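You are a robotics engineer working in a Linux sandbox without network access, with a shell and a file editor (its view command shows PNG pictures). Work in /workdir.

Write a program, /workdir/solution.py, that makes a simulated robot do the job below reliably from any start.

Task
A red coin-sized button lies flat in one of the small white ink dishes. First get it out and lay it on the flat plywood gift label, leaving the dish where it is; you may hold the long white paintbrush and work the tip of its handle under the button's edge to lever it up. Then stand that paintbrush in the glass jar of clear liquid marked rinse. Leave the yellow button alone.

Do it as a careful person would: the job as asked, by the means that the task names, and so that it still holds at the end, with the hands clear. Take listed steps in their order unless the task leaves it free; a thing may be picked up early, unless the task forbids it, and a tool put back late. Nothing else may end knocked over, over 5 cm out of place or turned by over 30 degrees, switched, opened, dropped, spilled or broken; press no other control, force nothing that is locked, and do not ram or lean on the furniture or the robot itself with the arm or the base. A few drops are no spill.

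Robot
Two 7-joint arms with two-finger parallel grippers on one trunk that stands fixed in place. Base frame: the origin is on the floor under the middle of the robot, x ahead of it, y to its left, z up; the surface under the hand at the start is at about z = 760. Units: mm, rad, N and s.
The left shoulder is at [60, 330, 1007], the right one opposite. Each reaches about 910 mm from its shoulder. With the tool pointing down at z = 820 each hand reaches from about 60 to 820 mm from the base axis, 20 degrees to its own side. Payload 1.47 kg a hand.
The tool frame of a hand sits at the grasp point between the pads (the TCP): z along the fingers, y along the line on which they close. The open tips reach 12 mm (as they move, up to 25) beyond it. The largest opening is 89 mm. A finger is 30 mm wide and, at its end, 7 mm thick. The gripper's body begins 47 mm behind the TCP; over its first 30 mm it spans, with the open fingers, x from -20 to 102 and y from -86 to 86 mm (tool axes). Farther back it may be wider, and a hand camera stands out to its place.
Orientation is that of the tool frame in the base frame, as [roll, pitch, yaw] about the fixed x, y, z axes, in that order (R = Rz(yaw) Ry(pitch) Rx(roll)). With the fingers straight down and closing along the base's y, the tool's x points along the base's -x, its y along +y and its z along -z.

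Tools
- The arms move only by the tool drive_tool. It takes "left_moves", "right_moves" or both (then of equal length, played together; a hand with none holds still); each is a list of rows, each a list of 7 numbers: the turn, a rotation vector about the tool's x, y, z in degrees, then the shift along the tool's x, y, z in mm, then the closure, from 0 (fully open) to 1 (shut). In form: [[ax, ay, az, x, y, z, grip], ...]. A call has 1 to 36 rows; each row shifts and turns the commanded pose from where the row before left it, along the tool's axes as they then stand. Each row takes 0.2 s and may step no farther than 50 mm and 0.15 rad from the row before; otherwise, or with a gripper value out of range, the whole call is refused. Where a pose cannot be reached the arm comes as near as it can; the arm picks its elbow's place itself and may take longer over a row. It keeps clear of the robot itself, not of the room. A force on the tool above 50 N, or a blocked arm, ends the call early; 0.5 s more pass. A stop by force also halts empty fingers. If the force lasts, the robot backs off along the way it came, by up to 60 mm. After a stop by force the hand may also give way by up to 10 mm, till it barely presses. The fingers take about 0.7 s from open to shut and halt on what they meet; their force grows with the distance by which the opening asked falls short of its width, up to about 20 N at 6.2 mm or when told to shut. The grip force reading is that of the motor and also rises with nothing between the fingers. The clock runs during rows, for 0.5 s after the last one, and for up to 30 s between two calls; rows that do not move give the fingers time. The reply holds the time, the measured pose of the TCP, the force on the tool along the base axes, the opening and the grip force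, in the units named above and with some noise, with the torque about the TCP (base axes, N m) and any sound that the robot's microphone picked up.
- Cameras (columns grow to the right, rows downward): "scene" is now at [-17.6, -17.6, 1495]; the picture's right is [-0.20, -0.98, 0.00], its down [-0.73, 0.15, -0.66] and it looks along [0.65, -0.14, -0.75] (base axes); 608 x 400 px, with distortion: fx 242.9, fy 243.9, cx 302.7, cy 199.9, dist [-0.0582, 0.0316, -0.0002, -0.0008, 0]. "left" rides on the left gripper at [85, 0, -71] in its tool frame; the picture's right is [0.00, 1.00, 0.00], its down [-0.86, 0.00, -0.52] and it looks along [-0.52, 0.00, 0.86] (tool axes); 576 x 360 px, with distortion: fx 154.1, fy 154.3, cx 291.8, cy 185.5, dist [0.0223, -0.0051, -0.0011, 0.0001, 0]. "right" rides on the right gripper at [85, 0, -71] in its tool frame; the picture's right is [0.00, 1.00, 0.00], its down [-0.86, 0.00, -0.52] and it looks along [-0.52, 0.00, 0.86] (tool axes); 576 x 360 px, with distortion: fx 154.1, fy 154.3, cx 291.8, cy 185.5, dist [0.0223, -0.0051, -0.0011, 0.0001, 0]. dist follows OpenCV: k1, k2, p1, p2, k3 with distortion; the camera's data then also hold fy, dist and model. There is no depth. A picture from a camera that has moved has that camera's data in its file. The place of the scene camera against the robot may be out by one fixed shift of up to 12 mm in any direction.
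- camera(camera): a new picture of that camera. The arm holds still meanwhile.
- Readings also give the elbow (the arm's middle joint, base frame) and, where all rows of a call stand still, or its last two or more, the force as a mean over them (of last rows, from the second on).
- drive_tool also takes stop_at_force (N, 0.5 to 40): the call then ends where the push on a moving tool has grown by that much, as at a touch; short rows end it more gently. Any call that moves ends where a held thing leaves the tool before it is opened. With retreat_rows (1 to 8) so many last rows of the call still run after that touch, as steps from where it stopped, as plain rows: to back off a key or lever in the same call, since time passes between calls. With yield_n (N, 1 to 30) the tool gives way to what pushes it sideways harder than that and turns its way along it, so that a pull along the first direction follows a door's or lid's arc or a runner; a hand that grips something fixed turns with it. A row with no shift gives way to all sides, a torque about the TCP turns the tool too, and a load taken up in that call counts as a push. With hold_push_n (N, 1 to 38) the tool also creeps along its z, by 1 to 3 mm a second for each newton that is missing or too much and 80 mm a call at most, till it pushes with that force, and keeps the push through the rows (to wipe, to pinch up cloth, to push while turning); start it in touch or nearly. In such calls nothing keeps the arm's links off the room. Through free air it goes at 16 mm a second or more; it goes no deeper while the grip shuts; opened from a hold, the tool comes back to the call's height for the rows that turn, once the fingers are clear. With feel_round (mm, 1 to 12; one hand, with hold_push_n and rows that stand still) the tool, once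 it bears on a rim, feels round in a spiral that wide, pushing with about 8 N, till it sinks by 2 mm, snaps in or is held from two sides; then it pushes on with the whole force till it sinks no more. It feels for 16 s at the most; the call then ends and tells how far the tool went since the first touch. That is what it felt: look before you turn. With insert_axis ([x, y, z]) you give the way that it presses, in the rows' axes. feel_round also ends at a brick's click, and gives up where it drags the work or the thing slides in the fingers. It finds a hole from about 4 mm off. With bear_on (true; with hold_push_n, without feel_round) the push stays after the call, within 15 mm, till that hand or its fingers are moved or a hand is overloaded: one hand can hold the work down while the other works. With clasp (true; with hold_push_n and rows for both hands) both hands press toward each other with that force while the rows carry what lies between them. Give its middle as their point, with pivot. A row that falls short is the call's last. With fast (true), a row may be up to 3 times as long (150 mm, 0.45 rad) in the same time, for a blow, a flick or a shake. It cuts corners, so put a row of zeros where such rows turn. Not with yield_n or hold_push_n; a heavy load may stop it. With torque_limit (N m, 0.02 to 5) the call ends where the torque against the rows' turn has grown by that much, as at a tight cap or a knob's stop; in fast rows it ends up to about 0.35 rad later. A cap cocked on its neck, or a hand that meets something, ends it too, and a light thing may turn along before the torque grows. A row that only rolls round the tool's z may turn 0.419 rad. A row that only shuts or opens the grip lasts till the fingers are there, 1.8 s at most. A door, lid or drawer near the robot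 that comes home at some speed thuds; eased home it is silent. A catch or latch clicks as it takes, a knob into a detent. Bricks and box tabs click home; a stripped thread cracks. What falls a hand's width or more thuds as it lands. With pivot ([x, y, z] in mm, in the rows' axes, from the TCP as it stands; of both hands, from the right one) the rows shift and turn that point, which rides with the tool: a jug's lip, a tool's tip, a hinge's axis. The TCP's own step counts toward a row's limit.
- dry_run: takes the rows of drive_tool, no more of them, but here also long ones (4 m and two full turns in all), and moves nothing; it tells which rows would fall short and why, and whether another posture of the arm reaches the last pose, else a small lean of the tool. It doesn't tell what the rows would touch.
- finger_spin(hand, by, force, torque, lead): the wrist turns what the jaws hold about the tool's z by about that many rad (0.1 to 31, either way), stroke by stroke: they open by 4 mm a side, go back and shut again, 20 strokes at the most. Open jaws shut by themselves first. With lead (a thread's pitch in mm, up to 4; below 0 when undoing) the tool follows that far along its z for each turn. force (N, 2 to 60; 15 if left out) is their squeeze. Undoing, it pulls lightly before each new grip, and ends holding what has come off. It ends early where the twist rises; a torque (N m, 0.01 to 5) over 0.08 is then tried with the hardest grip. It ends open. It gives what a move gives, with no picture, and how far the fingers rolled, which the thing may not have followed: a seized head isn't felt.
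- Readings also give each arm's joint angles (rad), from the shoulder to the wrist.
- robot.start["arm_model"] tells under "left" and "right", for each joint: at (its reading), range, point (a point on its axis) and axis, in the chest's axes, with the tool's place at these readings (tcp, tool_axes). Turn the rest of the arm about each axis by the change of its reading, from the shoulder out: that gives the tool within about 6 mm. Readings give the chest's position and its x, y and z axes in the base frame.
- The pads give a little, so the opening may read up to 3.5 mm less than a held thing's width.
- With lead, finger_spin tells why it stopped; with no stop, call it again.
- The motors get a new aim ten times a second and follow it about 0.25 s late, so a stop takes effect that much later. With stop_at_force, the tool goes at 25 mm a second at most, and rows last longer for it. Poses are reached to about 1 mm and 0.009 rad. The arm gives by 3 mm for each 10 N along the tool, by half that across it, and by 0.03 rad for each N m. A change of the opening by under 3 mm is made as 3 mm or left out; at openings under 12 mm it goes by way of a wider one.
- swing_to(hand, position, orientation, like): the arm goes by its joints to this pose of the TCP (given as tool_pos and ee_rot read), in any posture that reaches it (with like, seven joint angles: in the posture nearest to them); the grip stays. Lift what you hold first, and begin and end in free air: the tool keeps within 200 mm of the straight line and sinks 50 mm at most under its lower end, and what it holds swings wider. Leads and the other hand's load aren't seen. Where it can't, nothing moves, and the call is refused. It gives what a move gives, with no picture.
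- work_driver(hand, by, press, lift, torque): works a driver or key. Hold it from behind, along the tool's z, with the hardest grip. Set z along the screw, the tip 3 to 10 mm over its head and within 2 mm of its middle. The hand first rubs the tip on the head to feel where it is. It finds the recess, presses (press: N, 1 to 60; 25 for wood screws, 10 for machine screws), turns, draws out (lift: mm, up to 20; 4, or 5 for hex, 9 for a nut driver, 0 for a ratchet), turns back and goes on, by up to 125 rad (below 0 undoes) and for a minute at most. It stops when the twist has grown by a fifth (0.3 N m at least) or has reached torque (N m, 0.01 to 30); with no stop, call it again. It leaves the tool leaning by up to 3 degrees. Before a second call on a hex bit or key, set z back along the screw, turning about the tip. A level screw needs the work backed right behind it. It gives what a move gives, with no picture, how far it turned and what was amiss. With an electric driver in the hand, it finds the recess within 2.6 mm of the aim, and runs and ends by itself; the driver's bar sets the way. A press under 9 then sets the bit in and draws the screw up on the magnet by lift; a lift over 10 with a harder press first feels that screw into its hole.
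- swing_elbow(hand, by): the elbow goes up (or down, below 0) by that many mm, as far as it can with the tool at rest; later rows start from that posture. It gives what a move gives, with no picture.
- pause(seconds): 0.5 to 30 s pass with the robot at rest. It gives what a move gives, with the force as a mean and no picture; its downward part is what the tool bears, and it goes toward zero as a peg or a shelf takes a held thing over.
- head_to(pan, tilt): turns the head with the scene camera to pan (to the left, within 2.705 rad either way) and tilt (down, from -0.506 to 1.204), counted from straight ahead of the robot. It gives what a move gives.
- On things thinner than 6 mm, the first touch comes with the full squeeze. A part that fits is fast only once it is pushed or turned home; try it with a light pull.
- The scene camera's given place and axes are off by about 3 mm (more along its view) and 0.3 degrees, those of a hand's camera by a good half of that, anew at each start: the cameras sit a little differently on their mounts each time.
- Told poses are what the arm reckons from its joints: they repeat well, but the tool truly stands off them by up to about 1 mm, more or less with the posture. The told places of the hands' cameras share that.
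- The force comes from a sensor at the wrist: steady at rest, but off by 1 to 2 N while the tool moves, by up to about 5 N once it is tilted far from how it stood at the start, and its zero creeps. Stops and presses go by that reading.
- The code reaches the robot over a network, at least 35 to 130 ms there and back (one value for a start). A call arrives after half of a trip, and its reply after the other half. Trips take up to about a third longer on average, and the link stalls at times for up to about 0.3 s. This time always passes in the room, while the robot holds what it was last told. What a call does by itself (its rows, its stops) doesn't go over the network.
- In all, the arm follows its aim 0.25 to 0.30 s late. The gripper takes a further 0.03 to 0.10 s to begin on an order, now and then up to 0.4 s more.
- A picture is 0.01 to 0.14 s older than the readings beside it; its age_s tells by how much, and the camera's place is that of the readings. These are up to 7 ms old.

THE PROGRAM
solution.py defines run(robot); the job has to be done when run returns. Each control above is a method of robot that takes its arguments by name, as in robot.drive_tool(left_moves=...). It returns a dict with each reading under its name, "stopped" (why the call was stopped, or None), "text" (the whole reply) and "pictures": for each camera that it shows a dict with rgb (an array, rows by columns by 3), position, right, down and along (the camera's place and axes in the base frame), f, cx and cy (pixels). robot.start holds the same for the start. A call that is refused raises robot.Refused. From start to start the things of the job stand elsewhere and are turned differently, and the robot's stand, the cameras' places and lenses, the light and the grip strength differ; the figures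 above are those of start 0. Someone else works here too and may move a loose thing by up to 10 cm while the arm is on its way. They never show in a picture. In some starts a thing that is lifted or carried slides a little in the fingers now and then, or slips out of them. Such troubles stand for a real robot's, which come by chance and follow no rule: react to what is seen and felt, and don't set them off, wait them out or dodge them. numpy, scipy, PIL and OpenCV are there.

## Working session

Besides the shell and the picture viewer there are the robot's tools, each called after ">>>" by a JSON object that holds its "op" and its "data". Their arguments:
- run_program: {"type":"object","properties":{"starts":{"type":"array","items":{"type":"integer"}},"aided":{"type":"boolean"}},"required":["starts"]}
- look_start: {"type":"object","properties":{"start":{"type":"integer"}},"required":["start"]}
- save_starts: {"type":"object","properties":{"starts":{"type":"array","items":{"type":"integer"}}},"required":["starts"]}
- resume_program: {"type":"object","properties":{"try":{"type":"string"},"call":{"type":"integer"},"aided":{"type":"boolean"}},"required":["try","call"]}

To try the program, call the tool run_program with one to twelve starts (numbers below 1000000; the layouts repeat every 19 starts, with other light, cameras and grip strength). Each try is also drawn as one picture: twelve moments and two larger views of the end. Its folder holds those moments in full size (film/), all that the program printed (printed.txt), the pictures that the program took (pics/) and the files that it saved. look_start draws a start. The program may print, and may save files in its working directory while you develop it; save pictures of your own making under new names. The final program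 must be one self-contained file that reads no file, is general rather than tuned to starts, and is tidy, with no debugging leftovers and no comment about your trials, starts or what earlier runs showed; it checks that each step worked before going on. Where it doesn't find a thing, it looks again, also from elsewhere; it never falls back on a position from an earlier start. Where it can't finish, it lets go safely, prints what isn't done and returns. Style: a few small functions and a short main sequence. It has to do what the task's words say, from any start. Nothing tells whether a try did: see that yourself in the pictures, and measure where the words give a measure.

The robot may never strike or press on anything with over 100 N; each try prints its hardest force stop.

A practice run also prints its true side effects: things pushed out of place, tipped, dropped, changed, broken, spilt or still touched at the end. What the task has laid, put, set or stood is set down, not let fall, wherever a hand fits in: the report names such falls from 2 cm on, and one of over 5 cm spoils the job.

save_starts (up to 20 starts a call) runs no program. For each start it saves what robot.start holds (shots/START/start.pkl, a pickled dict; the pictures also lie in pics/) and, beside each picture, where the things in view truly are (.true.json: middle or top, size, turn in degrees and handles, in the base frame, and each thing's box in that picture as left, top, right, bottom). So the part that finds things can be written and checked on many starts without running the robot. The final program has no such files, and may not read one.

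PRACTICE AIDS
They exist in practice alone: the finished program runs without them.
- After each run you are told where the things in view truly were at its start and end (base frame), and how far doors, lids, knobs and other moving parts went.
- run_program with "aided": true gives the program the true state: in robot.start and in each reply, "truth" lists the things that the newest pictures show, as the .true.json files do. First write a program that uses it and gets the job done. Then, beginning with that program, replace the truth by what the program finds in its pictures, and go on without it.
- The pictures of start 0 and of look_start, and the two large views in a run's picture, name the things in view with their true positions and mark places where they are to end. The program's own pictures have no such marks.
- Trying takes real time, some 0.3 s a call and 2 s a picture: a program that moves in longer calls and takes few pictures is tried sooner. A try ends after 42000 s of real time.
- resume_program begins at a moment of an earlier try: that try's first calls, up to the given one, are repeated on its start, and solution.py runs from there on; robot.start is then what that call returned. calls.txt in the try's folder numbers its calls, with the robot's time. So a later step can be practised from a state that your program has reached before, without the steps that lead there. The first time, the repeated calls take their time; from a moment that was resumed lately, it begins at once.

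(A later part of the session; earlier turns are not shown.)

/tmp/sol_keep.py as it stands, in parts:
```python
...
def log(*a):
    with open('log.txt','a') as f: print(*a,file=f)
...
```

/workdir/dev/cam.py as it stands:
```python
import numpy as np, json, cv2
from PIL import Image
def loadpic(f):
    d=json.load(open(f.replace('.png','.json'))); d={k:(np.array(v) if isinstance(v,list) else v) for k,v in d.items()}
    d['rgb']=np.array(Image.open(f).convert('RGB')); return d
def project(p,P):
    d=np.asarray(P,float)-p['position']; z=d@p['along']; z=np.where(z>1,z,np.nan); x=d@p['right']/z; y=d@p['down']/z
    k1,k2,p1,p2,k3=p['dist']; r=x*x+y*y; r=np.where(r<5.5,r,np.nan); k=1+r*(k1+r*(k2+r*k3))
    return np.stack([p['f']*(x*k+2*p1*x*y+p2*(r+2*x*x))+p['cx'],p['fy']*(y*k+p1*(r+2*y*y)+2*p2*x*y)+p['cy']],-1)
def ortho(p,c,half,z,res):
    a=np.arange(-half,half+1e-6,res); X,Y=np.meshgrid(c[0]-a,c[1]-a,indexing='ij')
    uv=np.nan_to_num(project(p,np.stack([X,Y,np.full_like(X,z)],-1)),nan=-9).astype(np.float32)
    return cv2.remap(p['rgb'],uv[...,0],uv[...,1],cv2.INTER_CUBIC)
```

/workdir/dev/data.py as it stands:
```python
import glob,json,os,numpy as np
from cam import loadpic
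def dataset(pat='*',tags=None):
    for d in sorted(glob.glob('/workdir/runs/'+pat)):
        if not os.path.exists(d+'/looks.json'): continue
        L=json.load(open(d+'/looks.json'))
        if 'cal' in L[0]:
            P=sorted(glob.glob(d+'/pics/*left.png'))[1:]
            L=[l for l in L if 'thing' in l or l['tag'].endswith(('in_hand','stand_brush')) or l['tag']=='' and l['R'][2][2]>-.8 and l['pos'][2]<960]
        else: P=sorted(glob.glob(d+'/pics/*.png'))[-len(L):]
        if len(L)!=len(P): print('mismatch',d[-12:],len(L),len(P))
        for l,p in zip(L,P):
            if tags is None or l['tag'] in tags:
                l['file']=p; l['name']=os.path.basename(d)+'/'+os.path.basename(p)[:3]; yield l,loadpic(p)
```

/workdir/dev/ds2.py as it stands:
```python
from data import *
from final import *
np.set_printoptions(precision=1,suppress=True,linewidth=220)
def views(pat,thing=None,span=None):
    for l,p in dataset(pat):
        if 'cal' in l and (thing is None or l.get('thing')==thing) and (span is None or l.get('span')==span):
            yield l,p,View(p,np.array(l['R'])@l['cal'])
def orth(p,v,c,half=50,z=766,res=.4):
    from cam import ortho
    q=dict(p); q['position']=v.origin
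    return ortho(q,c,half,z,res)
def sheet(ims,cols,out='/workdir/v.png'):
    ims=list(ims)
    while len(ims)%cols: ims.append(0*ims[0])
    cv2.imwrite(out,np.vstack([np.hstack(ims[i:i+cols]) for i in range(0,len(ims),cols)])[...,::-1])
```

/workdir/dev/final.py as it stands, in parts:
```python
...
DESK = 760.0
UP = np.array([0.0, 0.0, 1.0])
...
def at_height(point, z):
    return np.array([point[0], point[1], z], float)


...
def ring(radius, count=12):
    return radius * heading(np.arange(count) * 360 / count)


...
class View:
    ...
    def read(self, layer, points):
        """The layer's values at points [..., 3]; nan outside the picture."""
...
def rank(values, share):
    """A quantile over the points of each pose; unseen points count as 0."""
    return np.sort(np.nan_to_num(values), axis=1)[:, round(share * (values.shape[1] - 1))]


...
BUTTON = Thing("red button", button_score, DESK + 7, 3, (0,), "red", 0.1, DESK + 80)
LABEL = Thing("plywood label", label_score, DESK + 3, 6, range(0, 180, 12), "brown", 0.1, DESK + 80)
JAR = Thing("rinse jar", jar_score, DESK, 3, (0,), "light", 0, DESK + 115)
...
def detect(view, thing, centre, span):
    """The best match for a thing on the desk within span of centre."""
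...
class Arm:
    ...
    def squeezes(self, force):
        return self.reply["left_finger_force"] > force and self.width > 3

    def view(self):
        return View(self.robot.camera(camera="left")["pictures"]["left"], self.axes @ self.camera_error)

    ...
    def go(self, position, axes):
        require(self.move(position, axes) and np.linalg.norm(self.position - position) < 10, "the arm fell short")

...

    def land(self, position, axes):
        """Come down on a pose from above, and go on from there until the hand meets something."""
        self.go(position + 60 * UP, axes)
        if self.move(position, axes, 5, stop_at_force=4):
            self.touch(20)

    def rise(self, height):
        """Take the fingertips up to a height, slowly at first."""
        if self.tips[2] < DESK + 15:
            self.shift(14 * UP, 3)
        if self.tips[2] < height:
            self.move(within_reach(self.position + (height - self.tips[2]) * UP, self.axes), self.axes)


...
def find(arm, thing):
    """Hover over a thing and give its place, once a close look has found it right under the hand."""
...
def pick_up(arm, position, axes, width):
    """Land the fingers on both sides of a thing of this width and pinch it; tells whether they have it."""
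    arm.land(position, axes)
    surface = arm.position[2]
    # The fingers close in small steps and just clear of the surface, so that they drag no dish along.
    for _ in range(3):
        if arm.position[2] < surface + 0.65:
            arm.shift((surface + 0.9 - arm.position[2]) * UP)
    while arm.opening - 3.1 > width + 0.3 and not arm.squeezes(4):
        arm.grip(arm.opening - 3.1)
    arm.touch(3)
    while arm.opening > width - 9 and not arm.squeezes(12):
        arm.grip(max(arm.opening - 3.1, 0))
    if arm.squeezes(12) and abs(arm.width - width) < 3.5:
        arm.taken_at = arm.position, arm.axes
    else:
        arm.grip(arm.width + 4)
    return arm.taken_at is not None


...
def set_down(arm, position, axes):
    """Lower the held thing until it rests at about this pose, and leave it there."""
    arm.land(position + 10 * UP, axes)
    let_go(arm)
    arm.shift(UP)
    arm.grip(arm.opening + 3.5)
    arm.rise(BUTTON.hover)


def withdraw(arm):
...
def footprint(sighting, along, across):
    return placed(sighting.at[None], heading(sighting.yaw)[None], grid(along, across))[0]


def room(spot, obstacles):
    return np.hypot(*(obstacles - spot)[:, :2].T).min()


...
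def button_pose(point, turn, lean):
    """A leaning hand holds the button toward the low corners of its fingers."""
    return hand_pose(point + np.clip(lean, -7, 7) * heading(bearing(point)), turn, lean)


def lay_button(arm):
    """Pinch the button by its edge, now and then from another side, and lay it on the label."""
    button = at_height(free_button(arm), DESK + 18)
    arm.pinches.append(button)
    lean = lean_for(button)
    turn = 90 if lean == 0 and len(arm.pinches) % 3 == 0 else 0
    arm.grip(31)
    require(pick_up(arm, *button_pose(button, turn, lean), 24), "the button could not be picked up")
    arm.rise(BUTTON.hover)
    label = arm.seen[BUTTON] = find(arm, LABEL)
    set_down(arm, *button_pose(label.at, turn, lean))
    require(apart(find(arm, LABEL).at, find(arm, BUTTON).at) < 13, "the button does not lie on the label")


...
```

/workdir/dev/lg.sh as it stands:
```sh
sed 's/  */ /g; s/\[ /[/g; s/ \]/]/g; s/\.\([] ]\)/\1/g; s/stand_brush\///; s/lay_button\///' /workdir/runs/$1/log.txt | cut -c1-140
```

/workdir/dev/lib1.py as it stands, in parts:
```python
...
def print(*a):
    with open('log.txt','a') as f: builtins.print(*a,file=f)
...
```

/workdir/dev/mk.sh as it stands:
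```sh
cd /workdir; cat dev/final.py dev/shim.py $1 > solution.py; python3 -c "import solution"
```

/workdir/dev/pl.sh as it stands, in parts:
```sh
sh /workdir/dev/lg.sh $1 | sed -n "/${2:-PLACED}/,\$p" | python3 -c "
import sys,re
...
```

>>> {"op": "run_program", "data": {"starts": [105,15,13,2,104], "aided": true}}

```text
start 105: the program ran to its end; ended at 1338 s after 853 calls; force stops 0; side effects: red button doesn't lie flat; picture: runs/026_start105/film.png
truly, at the start (base frame, mm): red two-hole button middle [749.0, 34.0, 768.0], turned -90.0 degrees; plywood gift label middle [484.0, 73.0, 761.0], turned 51.0 degrees; white filbert brush middle [711.0, -23.0, 767.0], turned 47.0 degrees; rinse jar middle [346.0, -110.0, 792.0], turned -17.0 degrees; yellow two-hole button middle [400.0, -100.0, 762.0], turned -90.0 degrees; platform lid middle [611.0, 229.0, 774.0], turned to -0.2 degrees (shut 0.0, open 172.0)
truly, at the end (base frame, mm): red two-hole button middle [717.0, 19.0, 778.0], turned -96.0 degrees; plywood gift label middle [484.0, 73.0, 761.0], turned 51.0 degrees; white filbert brush middle [711.0, -23.0, 767.0], turned 47.0 degrees; rinse jar middle [346.0, -110.0, 792.0], turned -17.0 degrees; platform lid middle [611.0, 229.0, 774.0], turned to -0.2 degrees (shut 0.0, open 172.0); stamping platform middle [612.0, 231.0, 769.0], turned -90.0 degrees; sponge middle [620.0, 530.0, 776.0]
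truly, parts that move: platform lid turns from 0 (shut) to 172 (open) degrees: -0.2 at the start, -0.2 to -0.2 on the way, -0.2 at the end; spray pump slides from 0 (shut) to 6 (open) mm: -0 at the start, -0 to -0 on the way, -0 at the end
0@39 [-54, 3] s1 p5 d3 | 1@223 [-50, 19] s1 p1 d2 | 2@299 [-143, 4]([604, 40, 763], -124, 6) s2 p3 d2 | 3@445 [0, 0] s0 p0 d2 FAIL |

start 15: the program ran to its end; ended at 1974 s after 1262 calls; force stops 0; side effects: something was spilt; picture: runs/026_start15/film.png
truly, at the start (base frame, mm): red two-hole button middle [749.0, 34.0, 768.0], turned -90.0 degrees; plywood gift label middle [416.0, -188.0, 761.0], turned -55.0 degrees; white filbert brush middle [711.0, -23.0, 767.0], turned 47.0 degrees; rinse jar middle [408.0, -318.0, 792.0], turned 177.0 degrees; yellow two-hole button middle [400.0, -100.0, 762.0], turned -90.0 degrees; unglazed tile coaster middle [590.0, -435.0, 764.0], turned -90.0 degrees; sponge middle [620.0, 530.0, 776.0]
truly, at the end (base frame, mm): red two-hole button middle [415.0, -188.0, 765.0], turned -34.0 degrees; plywood gift label middle [416.0, -189.0, 761.0], turned -55.0 degrees; white filbert brush middle [451.0, -337.0, 852.0], turned -109.0 degrees; rinse jar middle [408.0, -318.0, 792.0], turned 177.0 degrees; yellow two-hole button middle [400.0, -100.0, 762.0], turned -90.0 degrees; unglazed tile coaster middle [590.0, -435.0, 764.0], turned -90.0 degrees; grey foam cleaning dauber middle [630.0, -520.0, 795.0], turned -90.0 degrees; clean mixing dish middle [710.0, -435.0, 767.0], turned -90.0 degrees; felt ink dauber middle [690.0, -520.0, 795.0], turned -90.0 degrees
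truly, parts that move: platform lid turns from 0 (shut) to 172 (open) degrees: -0.2 at the start, -0.2 to -0.2 on the way, -0.2 at the end; spray pump slides from 0 (shut) to 6 (open) mm: -0 at the start, -0 to -0 on the way, -0 at the end
0@38 [-11, 12] s4 p2 d1 | 1@228 [-7, 3] s1 p3 d2 | 2@397 [-167, -104] s0 p1 d2 | 3@461 [-48, -22] s2 p2 d2 | 4@579 [-29, -51] s6 p6 d2 | 5@916 [-5, 6] s1 p1 d2 | 6@988 [-1, 2] s1 p2 d2 | 7@1083 [-3, -14] s1 p1 d2 | 8@1158 [-4, -10] s1 p2 d2 | brush True

start 13: the program ran to its end; ended at 973 s after 683 calls; force stops 0; side effects: none; picture: runs/026_start13/film.png
truly, at the start (base frame, mm): red two-hole button middle [699.0, 84.0, 768.0], turned -90.0 degrees; plywood gift label middle [449.0, -19.0, 761.0], turned 32.0 degrees; white filbert brush middle [661.0, 27.0, 767.0], turned 47.0 degrees; rinse jar middle [392.0, 111.0, 792.0], turned 170.0 degrees; yellow two-hole button middle [350.0, -50.0, 762.0], turned -90.0 degrees; platform lid middle [561.0, 279.0, 774.0], turned to -0.2 degrees (shut 0.0, open 172.0); stamping platform middle [562.0, 281.0, 769.0], turned -90.0 degrees
truly, at the end (base frame, mm): red two-hole button middle [449.0, -19.0, 765.0], turned -13.0 degrees; plywood gift label middle [449.0, -19.0, 761.0], turned 32.0 degrees; white filbert brush middle [425.0, 144.0, 852.0], turned -40.0 degrees; rinse jar middle [392.0, 111.0, 792.0], turned 170.0 degrees; yellow two-hole button middle [350.0, -50.0, 762.0], turned -90.0 degrees; platform lid middle [561.0, 279.0, 774.0], turned to -0.2 degrees (shut 0.0, open 172.0); stamping platform middle [562.0, 281.0, 769.0], turned -90.0 degrees; dish of thinned peach ink middle [699.0, 83.0, 769.0], turned -90.0 degrees
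truly, parts that move: platform lid turns from 0 (shut) to 172 (open) degrees: -0.2 at the start, -0.2 to -0.2 on the way, -0.2 at the end
0@38 [-6, 1] s1 p1 d1 | 1@109 [-54, -10] s2 p1 d1 | 2@201 [-14, -2] s1 p1 d1 | 3@277 [4, -13] s1 p1 d2 | 4@350 [-3, 0] s0 p1 d1 | 5@410 [-136, -63]([561, 22, 764], -37, 172) s0 p1 d1 | 6@474 [-107, -53] s0 p1 d1 | 7@537 [16, 1] s1 p1 d2 | 8@612 [-164, -61] s0 p1 d2 | brush True

start 2: the program ran to its end; ended at 424 s after 296 calls; force stops 0; side effects: red button doesn't lie flat; picture: runs/026_start2/film.png
truly, at the start (base frame, mm): red two-hole button middle [699.0, 34.0, 768.0], turned -90.0 degrees; plywood gift label middle [311.0, 58.0, 761.0], turned -14.0 degrees; white filbert brush middle [661.0, -23.0, 767.0], turned 47.0 degrees; rinse jar middle [501.0, -38.0, 792.0], turned 70.0 degrees; yellow two-hole button middle [350.0, -100.0, 762.0], turned -90.0 degrees; platform lid middle [561.0, 229.0, 774.0], turned to -0.2 degrees (shut 0.0, open 172.0); stamping platform middle [562.0, 231.0, 769.0], turned -90.0 degrees; stained paper towel middle [708.0, -102.0, 762.0], its own corners [[562.0, -14.0, 762.0], [570.0, -203.0, 762.0], [854.0, -191.0, 762.0], [847.0, -2.0, 762.0]], 100% lying open; craft mat middle [711.0, -105.0, 761.0], turned -90.0 degrees; white card middle [712.0, -99.0, 763.0], its own corners [[659.0, -29.0, 762.0], [658.0, -169.0, 763.0], [766.0, -169.0, 763.0], [767.0, -30.0, 763.0]], 100% lying open; rose ink cap middle [766.0, -257.0, 843.0], turned -90.0 degrees; unglazed tile coaster middle [540.0, -435.0, 764.0], turned -90.0 degrees; spray pump middle [760.0, -323.0, 858.0], slid to -0.0 (shut 0.0, open 6.0); black ink cube lid middle [700.0, 210.0, 776.0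], turned -90.0 degrees; black ink cube middle [700.0, 210.0, 768.0], turned -90.0 degrees; dish of thinned peach ink middle [699.0, 34.0, 769.0], turned -90.0 degrees
truly, at the end (base frame, mm): red two-hole button middle [345.0, -79.0, 772.0], turned -107.0 degrees; plywood gift label middle [311.0, 58.0, 761.0], turned -14.0 degrees; white filbert brush middle [661.0, -23.0, 767.0], turned 47.0 degrees; rinse jar middle [501.0, -38.0, 792.0], turned 70.0 degrees; platform lid middle [561.0, 229.0, 774.0], turned to -0.2 degrees (shut 0.0, open 172.0); stamping platform middle [562.0, 231.0, 769.0], turned -90.0 degrees; sponge middle [570.0, 530.0, 776.0]; black ink cube lid middle [700.0, 210.0, 776.0], turned -90.0 degrees; black ink cube middle [700.0, 210.0, 768.0], turned -90.0 degrees; ink pad middle [724.0, 330.0, 767.0], turned -90.0 degrees
truly, parts that move: platform lid turns from 0 (shut) to 172 (open) degrees: -0.2 at the start, -0.2 to -0.2 on the way, -0.2 at the end; spray pump slides from 0 (shut) to 6 (open) mm: -0 at the start, -0 to -0 on the way, -0 at the end
0@37 [8, 7] s1 p1 d2 FAIL |

start 104: the program ran to its end; ended at 2088 s after 1336 calls; force stops 0; side effects: none; picture: runs/026_start104/film.png
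truly, at the start (base frame, mm): red two-hole button middle [749.0, 134.0, 768.0], turned -90.0 degrees; plywood gift label middle [325.0, 23.0, 761.0], turned -59.0 degrees; white filbert brush middle [711.0, 78.0, 767.0], turned 47.0 degrees; rinse jar middle [460.0, -177.0, 792.0], turned -124.0 degrees; yellow two-hole button middle [400.0, 0.0, 762.0], turned -90.0 degrees; unglazed tile coaster middle [590.0, -335.0, 764.0], turned -90.0 degrees
truly, at the end (base frame, mm): red two-hole button middle [325.0, 24.0, 765.0], turned 136.0 degrees; plywood gift label middle [326.0, 23.0, 761.0], turned -59.0 degrees; white filbert brush middle [502.0, -153.0, 853.0], turned -64.0 degrees; rinse jar middle [460.0, -177.0, 792.0], turned -124.0 degrees; yellow two-hole button middle [402.0, 2.0, 762.0], turned -85.0 degrees; unglazed tile coaster middle [590.0, -335.0, 764.0], turned -90.0 degrees; grey foam cleaning dauber middle [630.0, -420.0, 795.0], turned -90.0 degrees; clean mixing dish middle [710.0, -335.0, 767.0], turned -90.0 degrees; felt ink dauber middle [690.0, -420.0, 795.0], turned -90.0 degrees; spray pump middle [810.0, -223.0, 858.0], slid to -0.0 (shut 0.0, open 6.0); rose ink cap middle [816.0, -157.0, 843.0], turned -90.0 degrees
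truly, parts that move: platform lid turns from 0 (shut) to 172 (open) degrees: -0.2 at the start, -0.2 to -0.2 on the way, -0.2 at the end; spray pump slides from 0 (shut) to 6 (open) mm: -0 at the start, -0 to -0 on the way, -0 at the end; ink pad lid turns from 0 (shut) to 180 (open) degrees: 180 at the start, 180 to 180 on the way, 180 at the end
0@37 [-244, -50] s0 p2 d1 | 1@125 [-1, 2] s0 p4 d1 | 2@259 [0, 3] s0 p1 d1 | 3@373 [-64, -33]([687, 99, 773], -116, 3) s6 p1 d2 | 4@543 [-12, 6] s8 p5 d2 | 5@826 [-368, -97] s1 p1 d2 | 6@954 [-3, 11] s1 p2 d2 | 7@1051 [-257, -67] s1 p2 d2 | 8@1183 [-6, -3] s1 p4 d1 | brush True
```

```bash
cd /workdir && cat > dev/slips.py <<'E'
import glob,re,numpy as np
R=[]
for f in sorted(glob.glob('/workdir/runs/0[12]*/log.txt')):
    L=[re.sub(r'\[\s+','[',l) for l in open(f)]
    for i,l in enumerate(L):
        if 'left the tool' in l or ('limit' in l and 'stopped' in l):
            p=[float(x) for x in re.search(r'\[(.*?)\]',l)[1].split()]; got=None
            for m in L[i+1:i+40]:
                if 'pick_up' in m or 'slide' in m: break
                g=re.search(r'btn\((\[.*?\]), (-?\d+), (\d+)',m)
                if g: got=eval(g[1]),int(g[3])
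            if got: R.append((p[2]-25-762,np.hypot(got[0][0]-p[0],got[0][1]-p[1]),got[1],'rise' if 'rise' in l else 'set' if 'set_down' in l else 'carry'))
print(len(R))
for k in('rise','carry','set'): print(k,' '.join(f"{h:.0f}:{d:.0f}" for h,d,t,kk in sorted(R) if kk==k))
E
python3 dev/slips.py; sh dev/lg.sh 026_start15 | sed -n '/PLACED 4/,/PLACED 5/p' > /tmp/c4.txt; grep -c . /tmp/c4.txt; python3 - <<'E'
import sys; sys.path.insert(0,'/workdir/dev')
from ds2 import *
ims=[]
def add(l,p,v,c,z=770):
    im=np.ascontiguousarray(orth(p,v,at_height(c,z),55,z,.5)); cv2.putText(im,l['name'][9:12]+' %d'%l['n'],(3,14),0,.5,(255,0,0),1); ims.append(im)
k=0
for l,p,v in views('026_start105','btn'):
    if l['n']>445 and k<4 and (l['span']==130 or l['pos'][0]>500): add(l,p,v,(717,19),778); k+=1
k=0
for l,p,v in views('026_start2','btn',450):
    if l['n']>70 and k<2 and l['pos'][0]<400 and l['pos'][1]<100 or (l['n']>70 and k==1): add(l,p,v,(345,-79),772); k+=1
last=0
for l,p,v in views('026_start15','btn',130):
    if l['pos'][0]>660 and l['n']>last+75: add(l,p,v,(745,25)); last=l['n']
sheet(ims[:18],6)
E
```

```text
63
rise 6:3 13:2 15:2 18:3 73:5 77:3 77:1 78:5
carry 2:8 2:10 3:3 8:19 72:20 76:24 76:45 76:83 77:8 77:15 77:47 77:34 77:15 77:7 77:39 77:39 77:40 77:4 77:13 77:45 77:54 77:78 77:51 78:18 78:33 78:39 78:50 78:28 78:61 78:91 78:14 78:40 78:62 78:90 78:31 78:19 78:55 78:63 78:109 79:51 79:136 79:53 113:86
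set 5:7 5:12 7:3 7:2 10:2 11:2 11:4 21:1 39:11 71:25 73:4 73:41
466
```

View /workdir/v.png

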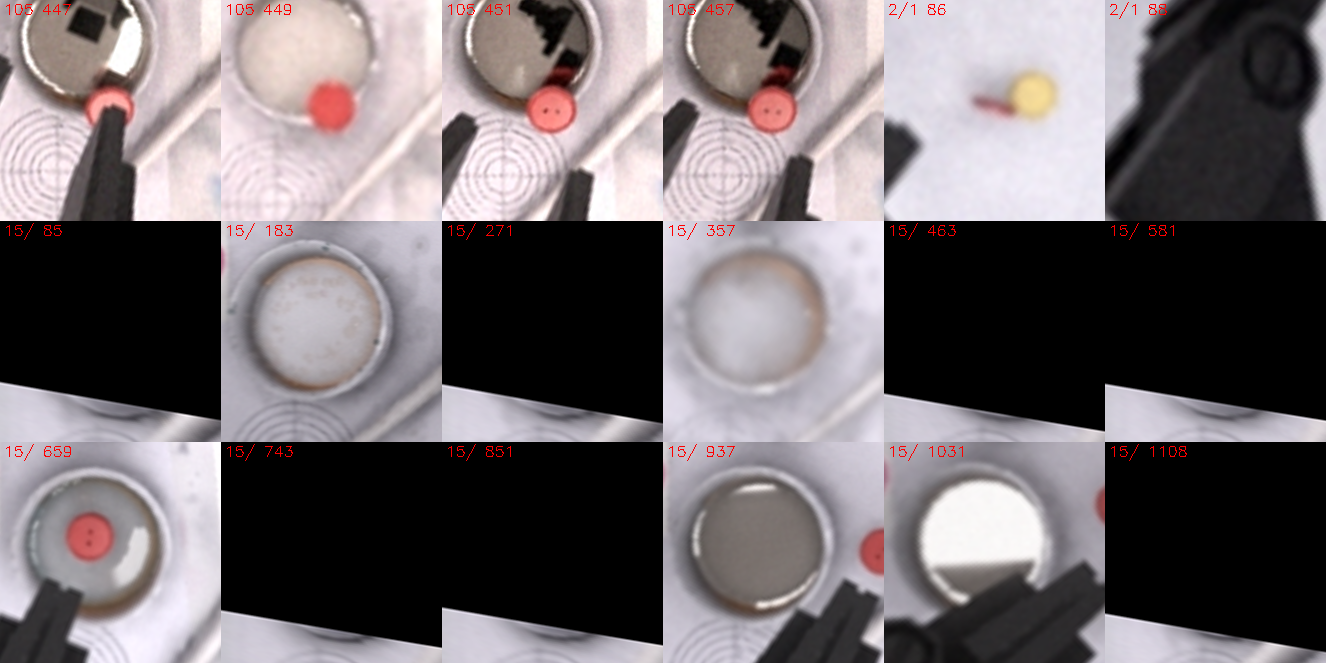

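```bash
cd /workdir && sed -i "s#P=sorted(glob.glob(d+'/pics/\*left.png'))\[1:\]#P=sorted(glob.glob(d+'/pics/*left.png'),key=lambda f:int(os.path.basename(f).split('_')[0]))[1:]#" dev/data.py && python3 - <<'E'
import sys,re; sys.path.insert(0,'/workdir/dev')
from ds2 import *
ims=[];last=-99
for l,p,v in views('026_start15','btn',130):
    if l['pos'][0]>660 and l['n']>last+48:
        im=np.ascontiguousarray(orth(p,v,np.array([740,20,770]),75,768,.8)); cv2.putText(im,'%d'%l['n'],(3,14),0,.5,(255,0,0),1); ims.append(im); last=l['n']
sheet(ims[:18],6)
for l in open('/workdir/runs/026_start15/log.txt'):
    m=re.search(r' F \[(.*?)\]',l)
    if m and np.abs(np.array(m[1].split(),float)).max()>4.5: print(re.sub(r'\s+',' ',l)[:130])
E
```

```text
(no output)
```

View /workdir/v.png

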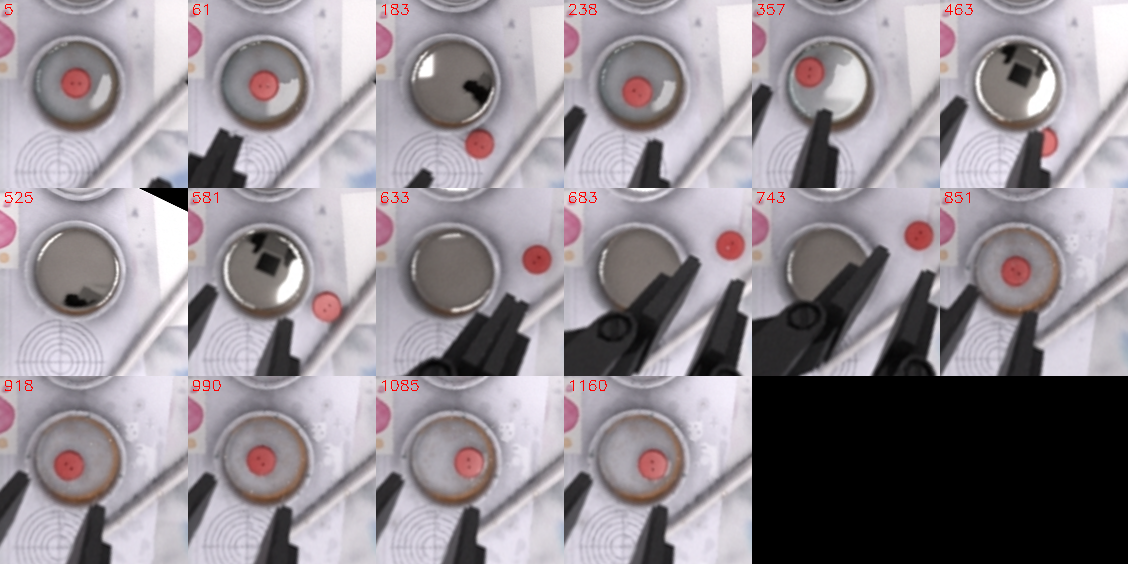

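```bash
cd /workdir && sh dev/lg.sh 026_start15 | sed -n '/^633 \|^634 \|^632 /,/^85[0-3] /p' | grep -v 'SEE\|find\|withdraw\|/land \[\| grip \[' | sed 's/free_button\///; s/pick_up/pu/; s/stopped in row.*hand)://' | awk '/pu\/grip/{g=g" "$(NF-5)"/"$(NF-4); next} {if(g)print "  grips"g; g=""; print}' | cut -c1-112 | tail -n 62
```

```text
  grips 12.0/0.1 16.0/0.1
 T btn([776, -38, 764], -34, 178)
!!! SETBACK the button could not be picked up
748 1185.6 pu/land/touch [774.9 -37.8 791.1] [180 -21 -27] w 31.2 0.1 F [-0.2 0 0.6] TOUCH
749 1186.5 pu [774.8 -37.7 792.2] [180 -21 -27] w 31.2 0.1 F [-0.2 0 0] 
  grips 28.0/0.1 25.2/0.2
752 1190.3 pu/touch [775 -37.1 791.5] [180 -21 -27] w 25.2 0.2 F [-0.3 -0.1 0.6] TOUCH
 T btn([777, -37, 764], -34, 178)
  grips 22.0/0.0
 T btn([780, -39, 764], -32, 178) brush([737, -48, 767], 38, 89)
  grips 18.3/0.0
 T btn([783, -39, 764], -29, 177) brush([737, -47, 767], 38, 89)
  grips 15.5/0.2
 T btn([783, -40, 764], -28, 178)
  grips 12.7/0.1
 T btn([783, -41, 764], -26, 179)
  grips 16.8/0.0
 T btn([784, -41, 764], -25, 178)
!!! SETBACK the button could not be picked up
 T btn([784, -41, 764], -25, 177)
772 1223.0 pu/land/touch [782.6 -40.4 791.6] [180 -24 -27] w 30.4 0.0 F [-0.3 0.2 0.4] TOUCH
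773 1223.8 pu [782.8 -40.4 792.5] [180 -24 -27] w 30.8 0.1 F [-0.3 0.2 0] 
  grips 27.6/0.1 24.8/0.1
776 1227.6 pu/touch [782.7 -40.5 791.9] [180 -24 -27] w 24.8 0.1 F [-0.4 0.3 0.5] TOUCH
  grips 23.2/17.8
 T brush([738, -47, 767], 38, 89)
778 1230.8 rise [782.6 -40.5 805.6] [-180 -24 -27] w 23.2 17.6 F [-0.1 0.2 0.1] 
 T btn([784, -41, 778], -25, 177)
779 1231.9 rise [781.8 -40.2 862.4] [-180 -24 -27] w 23.2 17.9 F [-0.4 -0.1 -0.5] 
 T btn([783, -41, 835], -25, 177)
 T btn([723, -86, 765], -113, 2)
796 1258.0 pu/land/touch [723 -85.2 791] [-180 -16 -32] w 30.8 0.0 F [-0.1 0.2 0.4] TOUCH
797 1258.9 pu [722.9 -85.2 791.7] [-180 -16 -32] w 30.8 0.1 F [-0.1 -0.1 0.1] 
  grips 27.6/0.0 24.8/0.0
800 1263.5 pu/touch [723 -85.4 791.2] [180 -16 -32] w 24.8 0.2 F [-0.2 0 1] TOUCH
  grips 23.7/17.2
802 1266.4 rise [722.8 -85.1 805.1] [180 -16 -32] w 23.7 17.3 F [0 0.4 0.1] 
 T btn([723, -85, 779], -113, 2)
803 1267.5 rise [721 -84.1 863.4] [-180 -16 -32] w 23.7 17.9 F [0.2 0.4 0] 
 T btn([721, -84, 837], -113, 2)
 T btn([413, -184, 838], -137, 14)
 T btn([418, -190, 832], -136, 1)
 T btn([418, -189, 770], -136, 1)
808 1278.3 set_down/land/touch [418.8 -190 791.4] [-180 -14 -55] w 23.7 17.6 F [-0.4 0.1 0.4] TOUCH
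 T btn([418, -190, 765], -136, 1)
809 1279.7 set_down/let_go/grip [418.8 -190 791.4] [-180 -14 -55] w 26.5 0.1 F [-0.2 0 -0.1] 
 T btn([418, -190, 765], -136, 0)
810 1280.6 set_down [418.7 -190 792.5] [-180 -15 -55] w 26.5 0.1 F [-0.1 0.3 0.1] 
811 1281.4 set_down/grip [418.8 -190 792.5] [-180 -14 -55] w 29.5 0.1 F [-0.1 0.3 0.2] 
812 1283.1 set_down/rise [418.7 -190.1 806.1] [180 -14 -55] w 29.5 0.1 F [-0.2 0.5 0.3] 
813 1284.3 set_down/rise [418.9 -189.9 864.6] [-180 -15 -55] w 29.5 0.1 F [-0.2 0 0.2] 
830 1307.2 pu/land/touch [418.9 -190.7 788.1] [-180 0 -56] w 29.5 0.1 F [-0.1 0.5 0.7] TOUCH
831 1308.0 pu [418.5 -190.6 789] [-180 0 -56] w 29.5 0.0 F [-0.2 0.1 0] 
  grips 29.5/0.0 24.4/0.1
834 1311.3 pu/touch [419.1 -190.5 788.3] [-180 0 -55] w 24.4 0.0 F [0 -0.2 0.7] TOUCH
  grips 23.7/18.1
836 1314.3 rise [418.8 -190.1 802.5] [-180 0 -55] w 23.7 18.3 F [0 -0.1 -0.1] 
 T btn([418, -189, 779], -136, 0)
837 1315.6 rise [418.7 -190.3 864.7] [-180 0 -55] w 23.7 17.5 F [-0.1 0.1 -0.2] 
 T btn([418, -189, 841], -136, 0)
838 1319.2 [742.3 38.7 864] [-175 -17 -39] w 21.1 0.1 F [-0.1 0.2 0.2]  the held thing left the tool; the comm
 T btn([748, 34, 768], -123, 0)
```

```bash
cd /workdir && python3 - <<'E'
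import sys,re; sys.path.insert(0,'/workdir/dev')
from ds2 import *
ims=[]
for l,p,v in views('026_start15',None,130):
    if l['pos'][0]>660 and 735<l['n']<852 and l['thing']!='dish':
        im=np.ascontiguousarray(orth(p,v,np.array([745,15,770]),65,768,.7)); cv2.putText(im,'%d'%l['n'],(3,14),0,.5,(255,0,0),1); ims.append(im)
print(len(ims)); sheet(ims[:18],6)
E
```

```text
10
```

View /workdir/v.png

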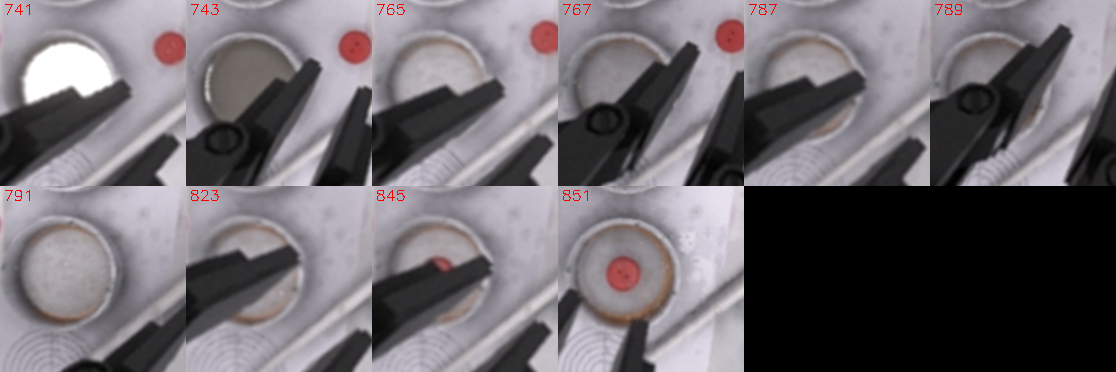

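```bash
cd /workdir && cp dev/final.py dev/final_r026.py && python3 - <<'E'
s=open('dev/final.py').read()
def rep(a,b):
    global s
    assert s.count(a)==1,a
    s=s.replace(a,b)
rep('''    while arm.opening > width - 9 and not arm.squeezes(12):
''','''    while arm.opening > 0 and arm.width > width - 3.5 and not arm.squeezes(12):
''')
rep('''    def land(self, position, axes):
        """Come down on a pose from above, and go on from there until the hand meets something."""
        self.go(position + 60 * UP, axes)
''','''    def land(self, position, axes, height=60):
        """Come down on a pose from above, and go on from there until the hand meets something."""
        self.go(position + height * UP, axes)
''')
rep('''    arm.land(position + 10 * UP, axes)
''','''    arm.land(position + 10 * UP, axes, 20)
''')
rep('''def lay_button(arm):''','''def carry_button(arm, turn, lean):
    """Carry the button over the label; low, so that it cannot fall far, unless the jar stands by the way."""
    label = arm.seen[LABEL]
    low = room(arm.seen[JAR].at, np.linspace(arm.tips, label.at, 50)) > 80
    height = DESK + 33 if low else BUTTON.hover
    arm.rise(height)
    arm.go(*button_pose(at_height(label.at, height), turn, lean))
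    plywood = arm.view().read("tan", footprint(label, range(-40, 41, 5), range(-20, 21, 5))[None])
    return label if rank(plywood, 0.5)[0] > 0.3 else find(arm, LABEL)


def lay_button(arm):''')
rep('''    arm.rise(BUTTON.hover)
    label = arm.seen[BUTTON] = find(arm, LABEL)
''','''    label = arm.seen[BUTTON] = carry_button(arm, turn, lean)
''')
open('dev/final.py','w').write(s)
E
cd dev && cat > bq.py <<'E'
from ds2 import *
def mk(q):
    def sc(view, at, axis):
        inside, outside = (view.read("red", at[:, None] + ring(r)) for r in (8.5, 15.5))
        return (rank(inside, 0.1) - rank(outside, q)) / 0.4
    return BUTTON._replace(score=sc)
Q=(.9,.72,.55); F={q:[] for q in Q}; k=0
for l,p,v in views('026_start105','btn'):
    if l['n']>445 and k<6: k+=1; print(l['n'],l['span'],[round(float(detect(v,mk(q),np.array([717,19,767]),20).score),2) for q in Q],end='; ')
print()
for pat in('011*','015_start[15]*','016*','026_start2','026_start13'):
  for i,(l,p,v) in enumerate(views(pat)):
    if i%3 or 'btn' not in l['truth']: continue
    # hide the true button
    red=v.layers['red']; s=detect(v,BUTTON,np.array(l['pos']),450)
    for q in Q:
        T=mk(q); sc=T.score
        def hid(view,at,axis): return sc(view,at,axis)*((np.hypot(*(at-s.at)[:,:2].T)>25) if s.score>.42 else 1)
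        d=detect(v,T._replace(score=hid),np.array(l['pos']),450); F[q].append((round(float(d.score),2),d.at[:2].round().astype(int).tolist()))
for q in Q: print(q,len(F[q]),sorted(F[q])[-5:])
E
python3 bq.py 2>&1 | grep -v mismatch
```

```text
447 130 [-0.07, 0.18, 0.32]; 449 450 [0.85, 0.88, 0.91]; 451 130 [0.2, 0.62, 0.72]; 453 450 [0.0, 0.0, 0.0]; 455 450 [0.68, 0.79, 0.94]; 457 130 [0.23, 0.66, 0.72]; 
0.9 229 [(0.21, [844, 64]), (0.22, [496, 180]), (0.34, [853, -219]), (0.35, [854, -219]), (0.41, [515, 168])]
0.72 229 [(0.49, [342, -78]), (0.49, [343, -79]), (0.53, [845, 64]), (0.54, [337, -81]), (0.66, [515, 168])]
0.55 229 [(0.66, [337, -80]), (0.66, [340, -79]), (0.69, [338, -80]), (0.7, [338, -80]), (0.71, [515, 169])]
```

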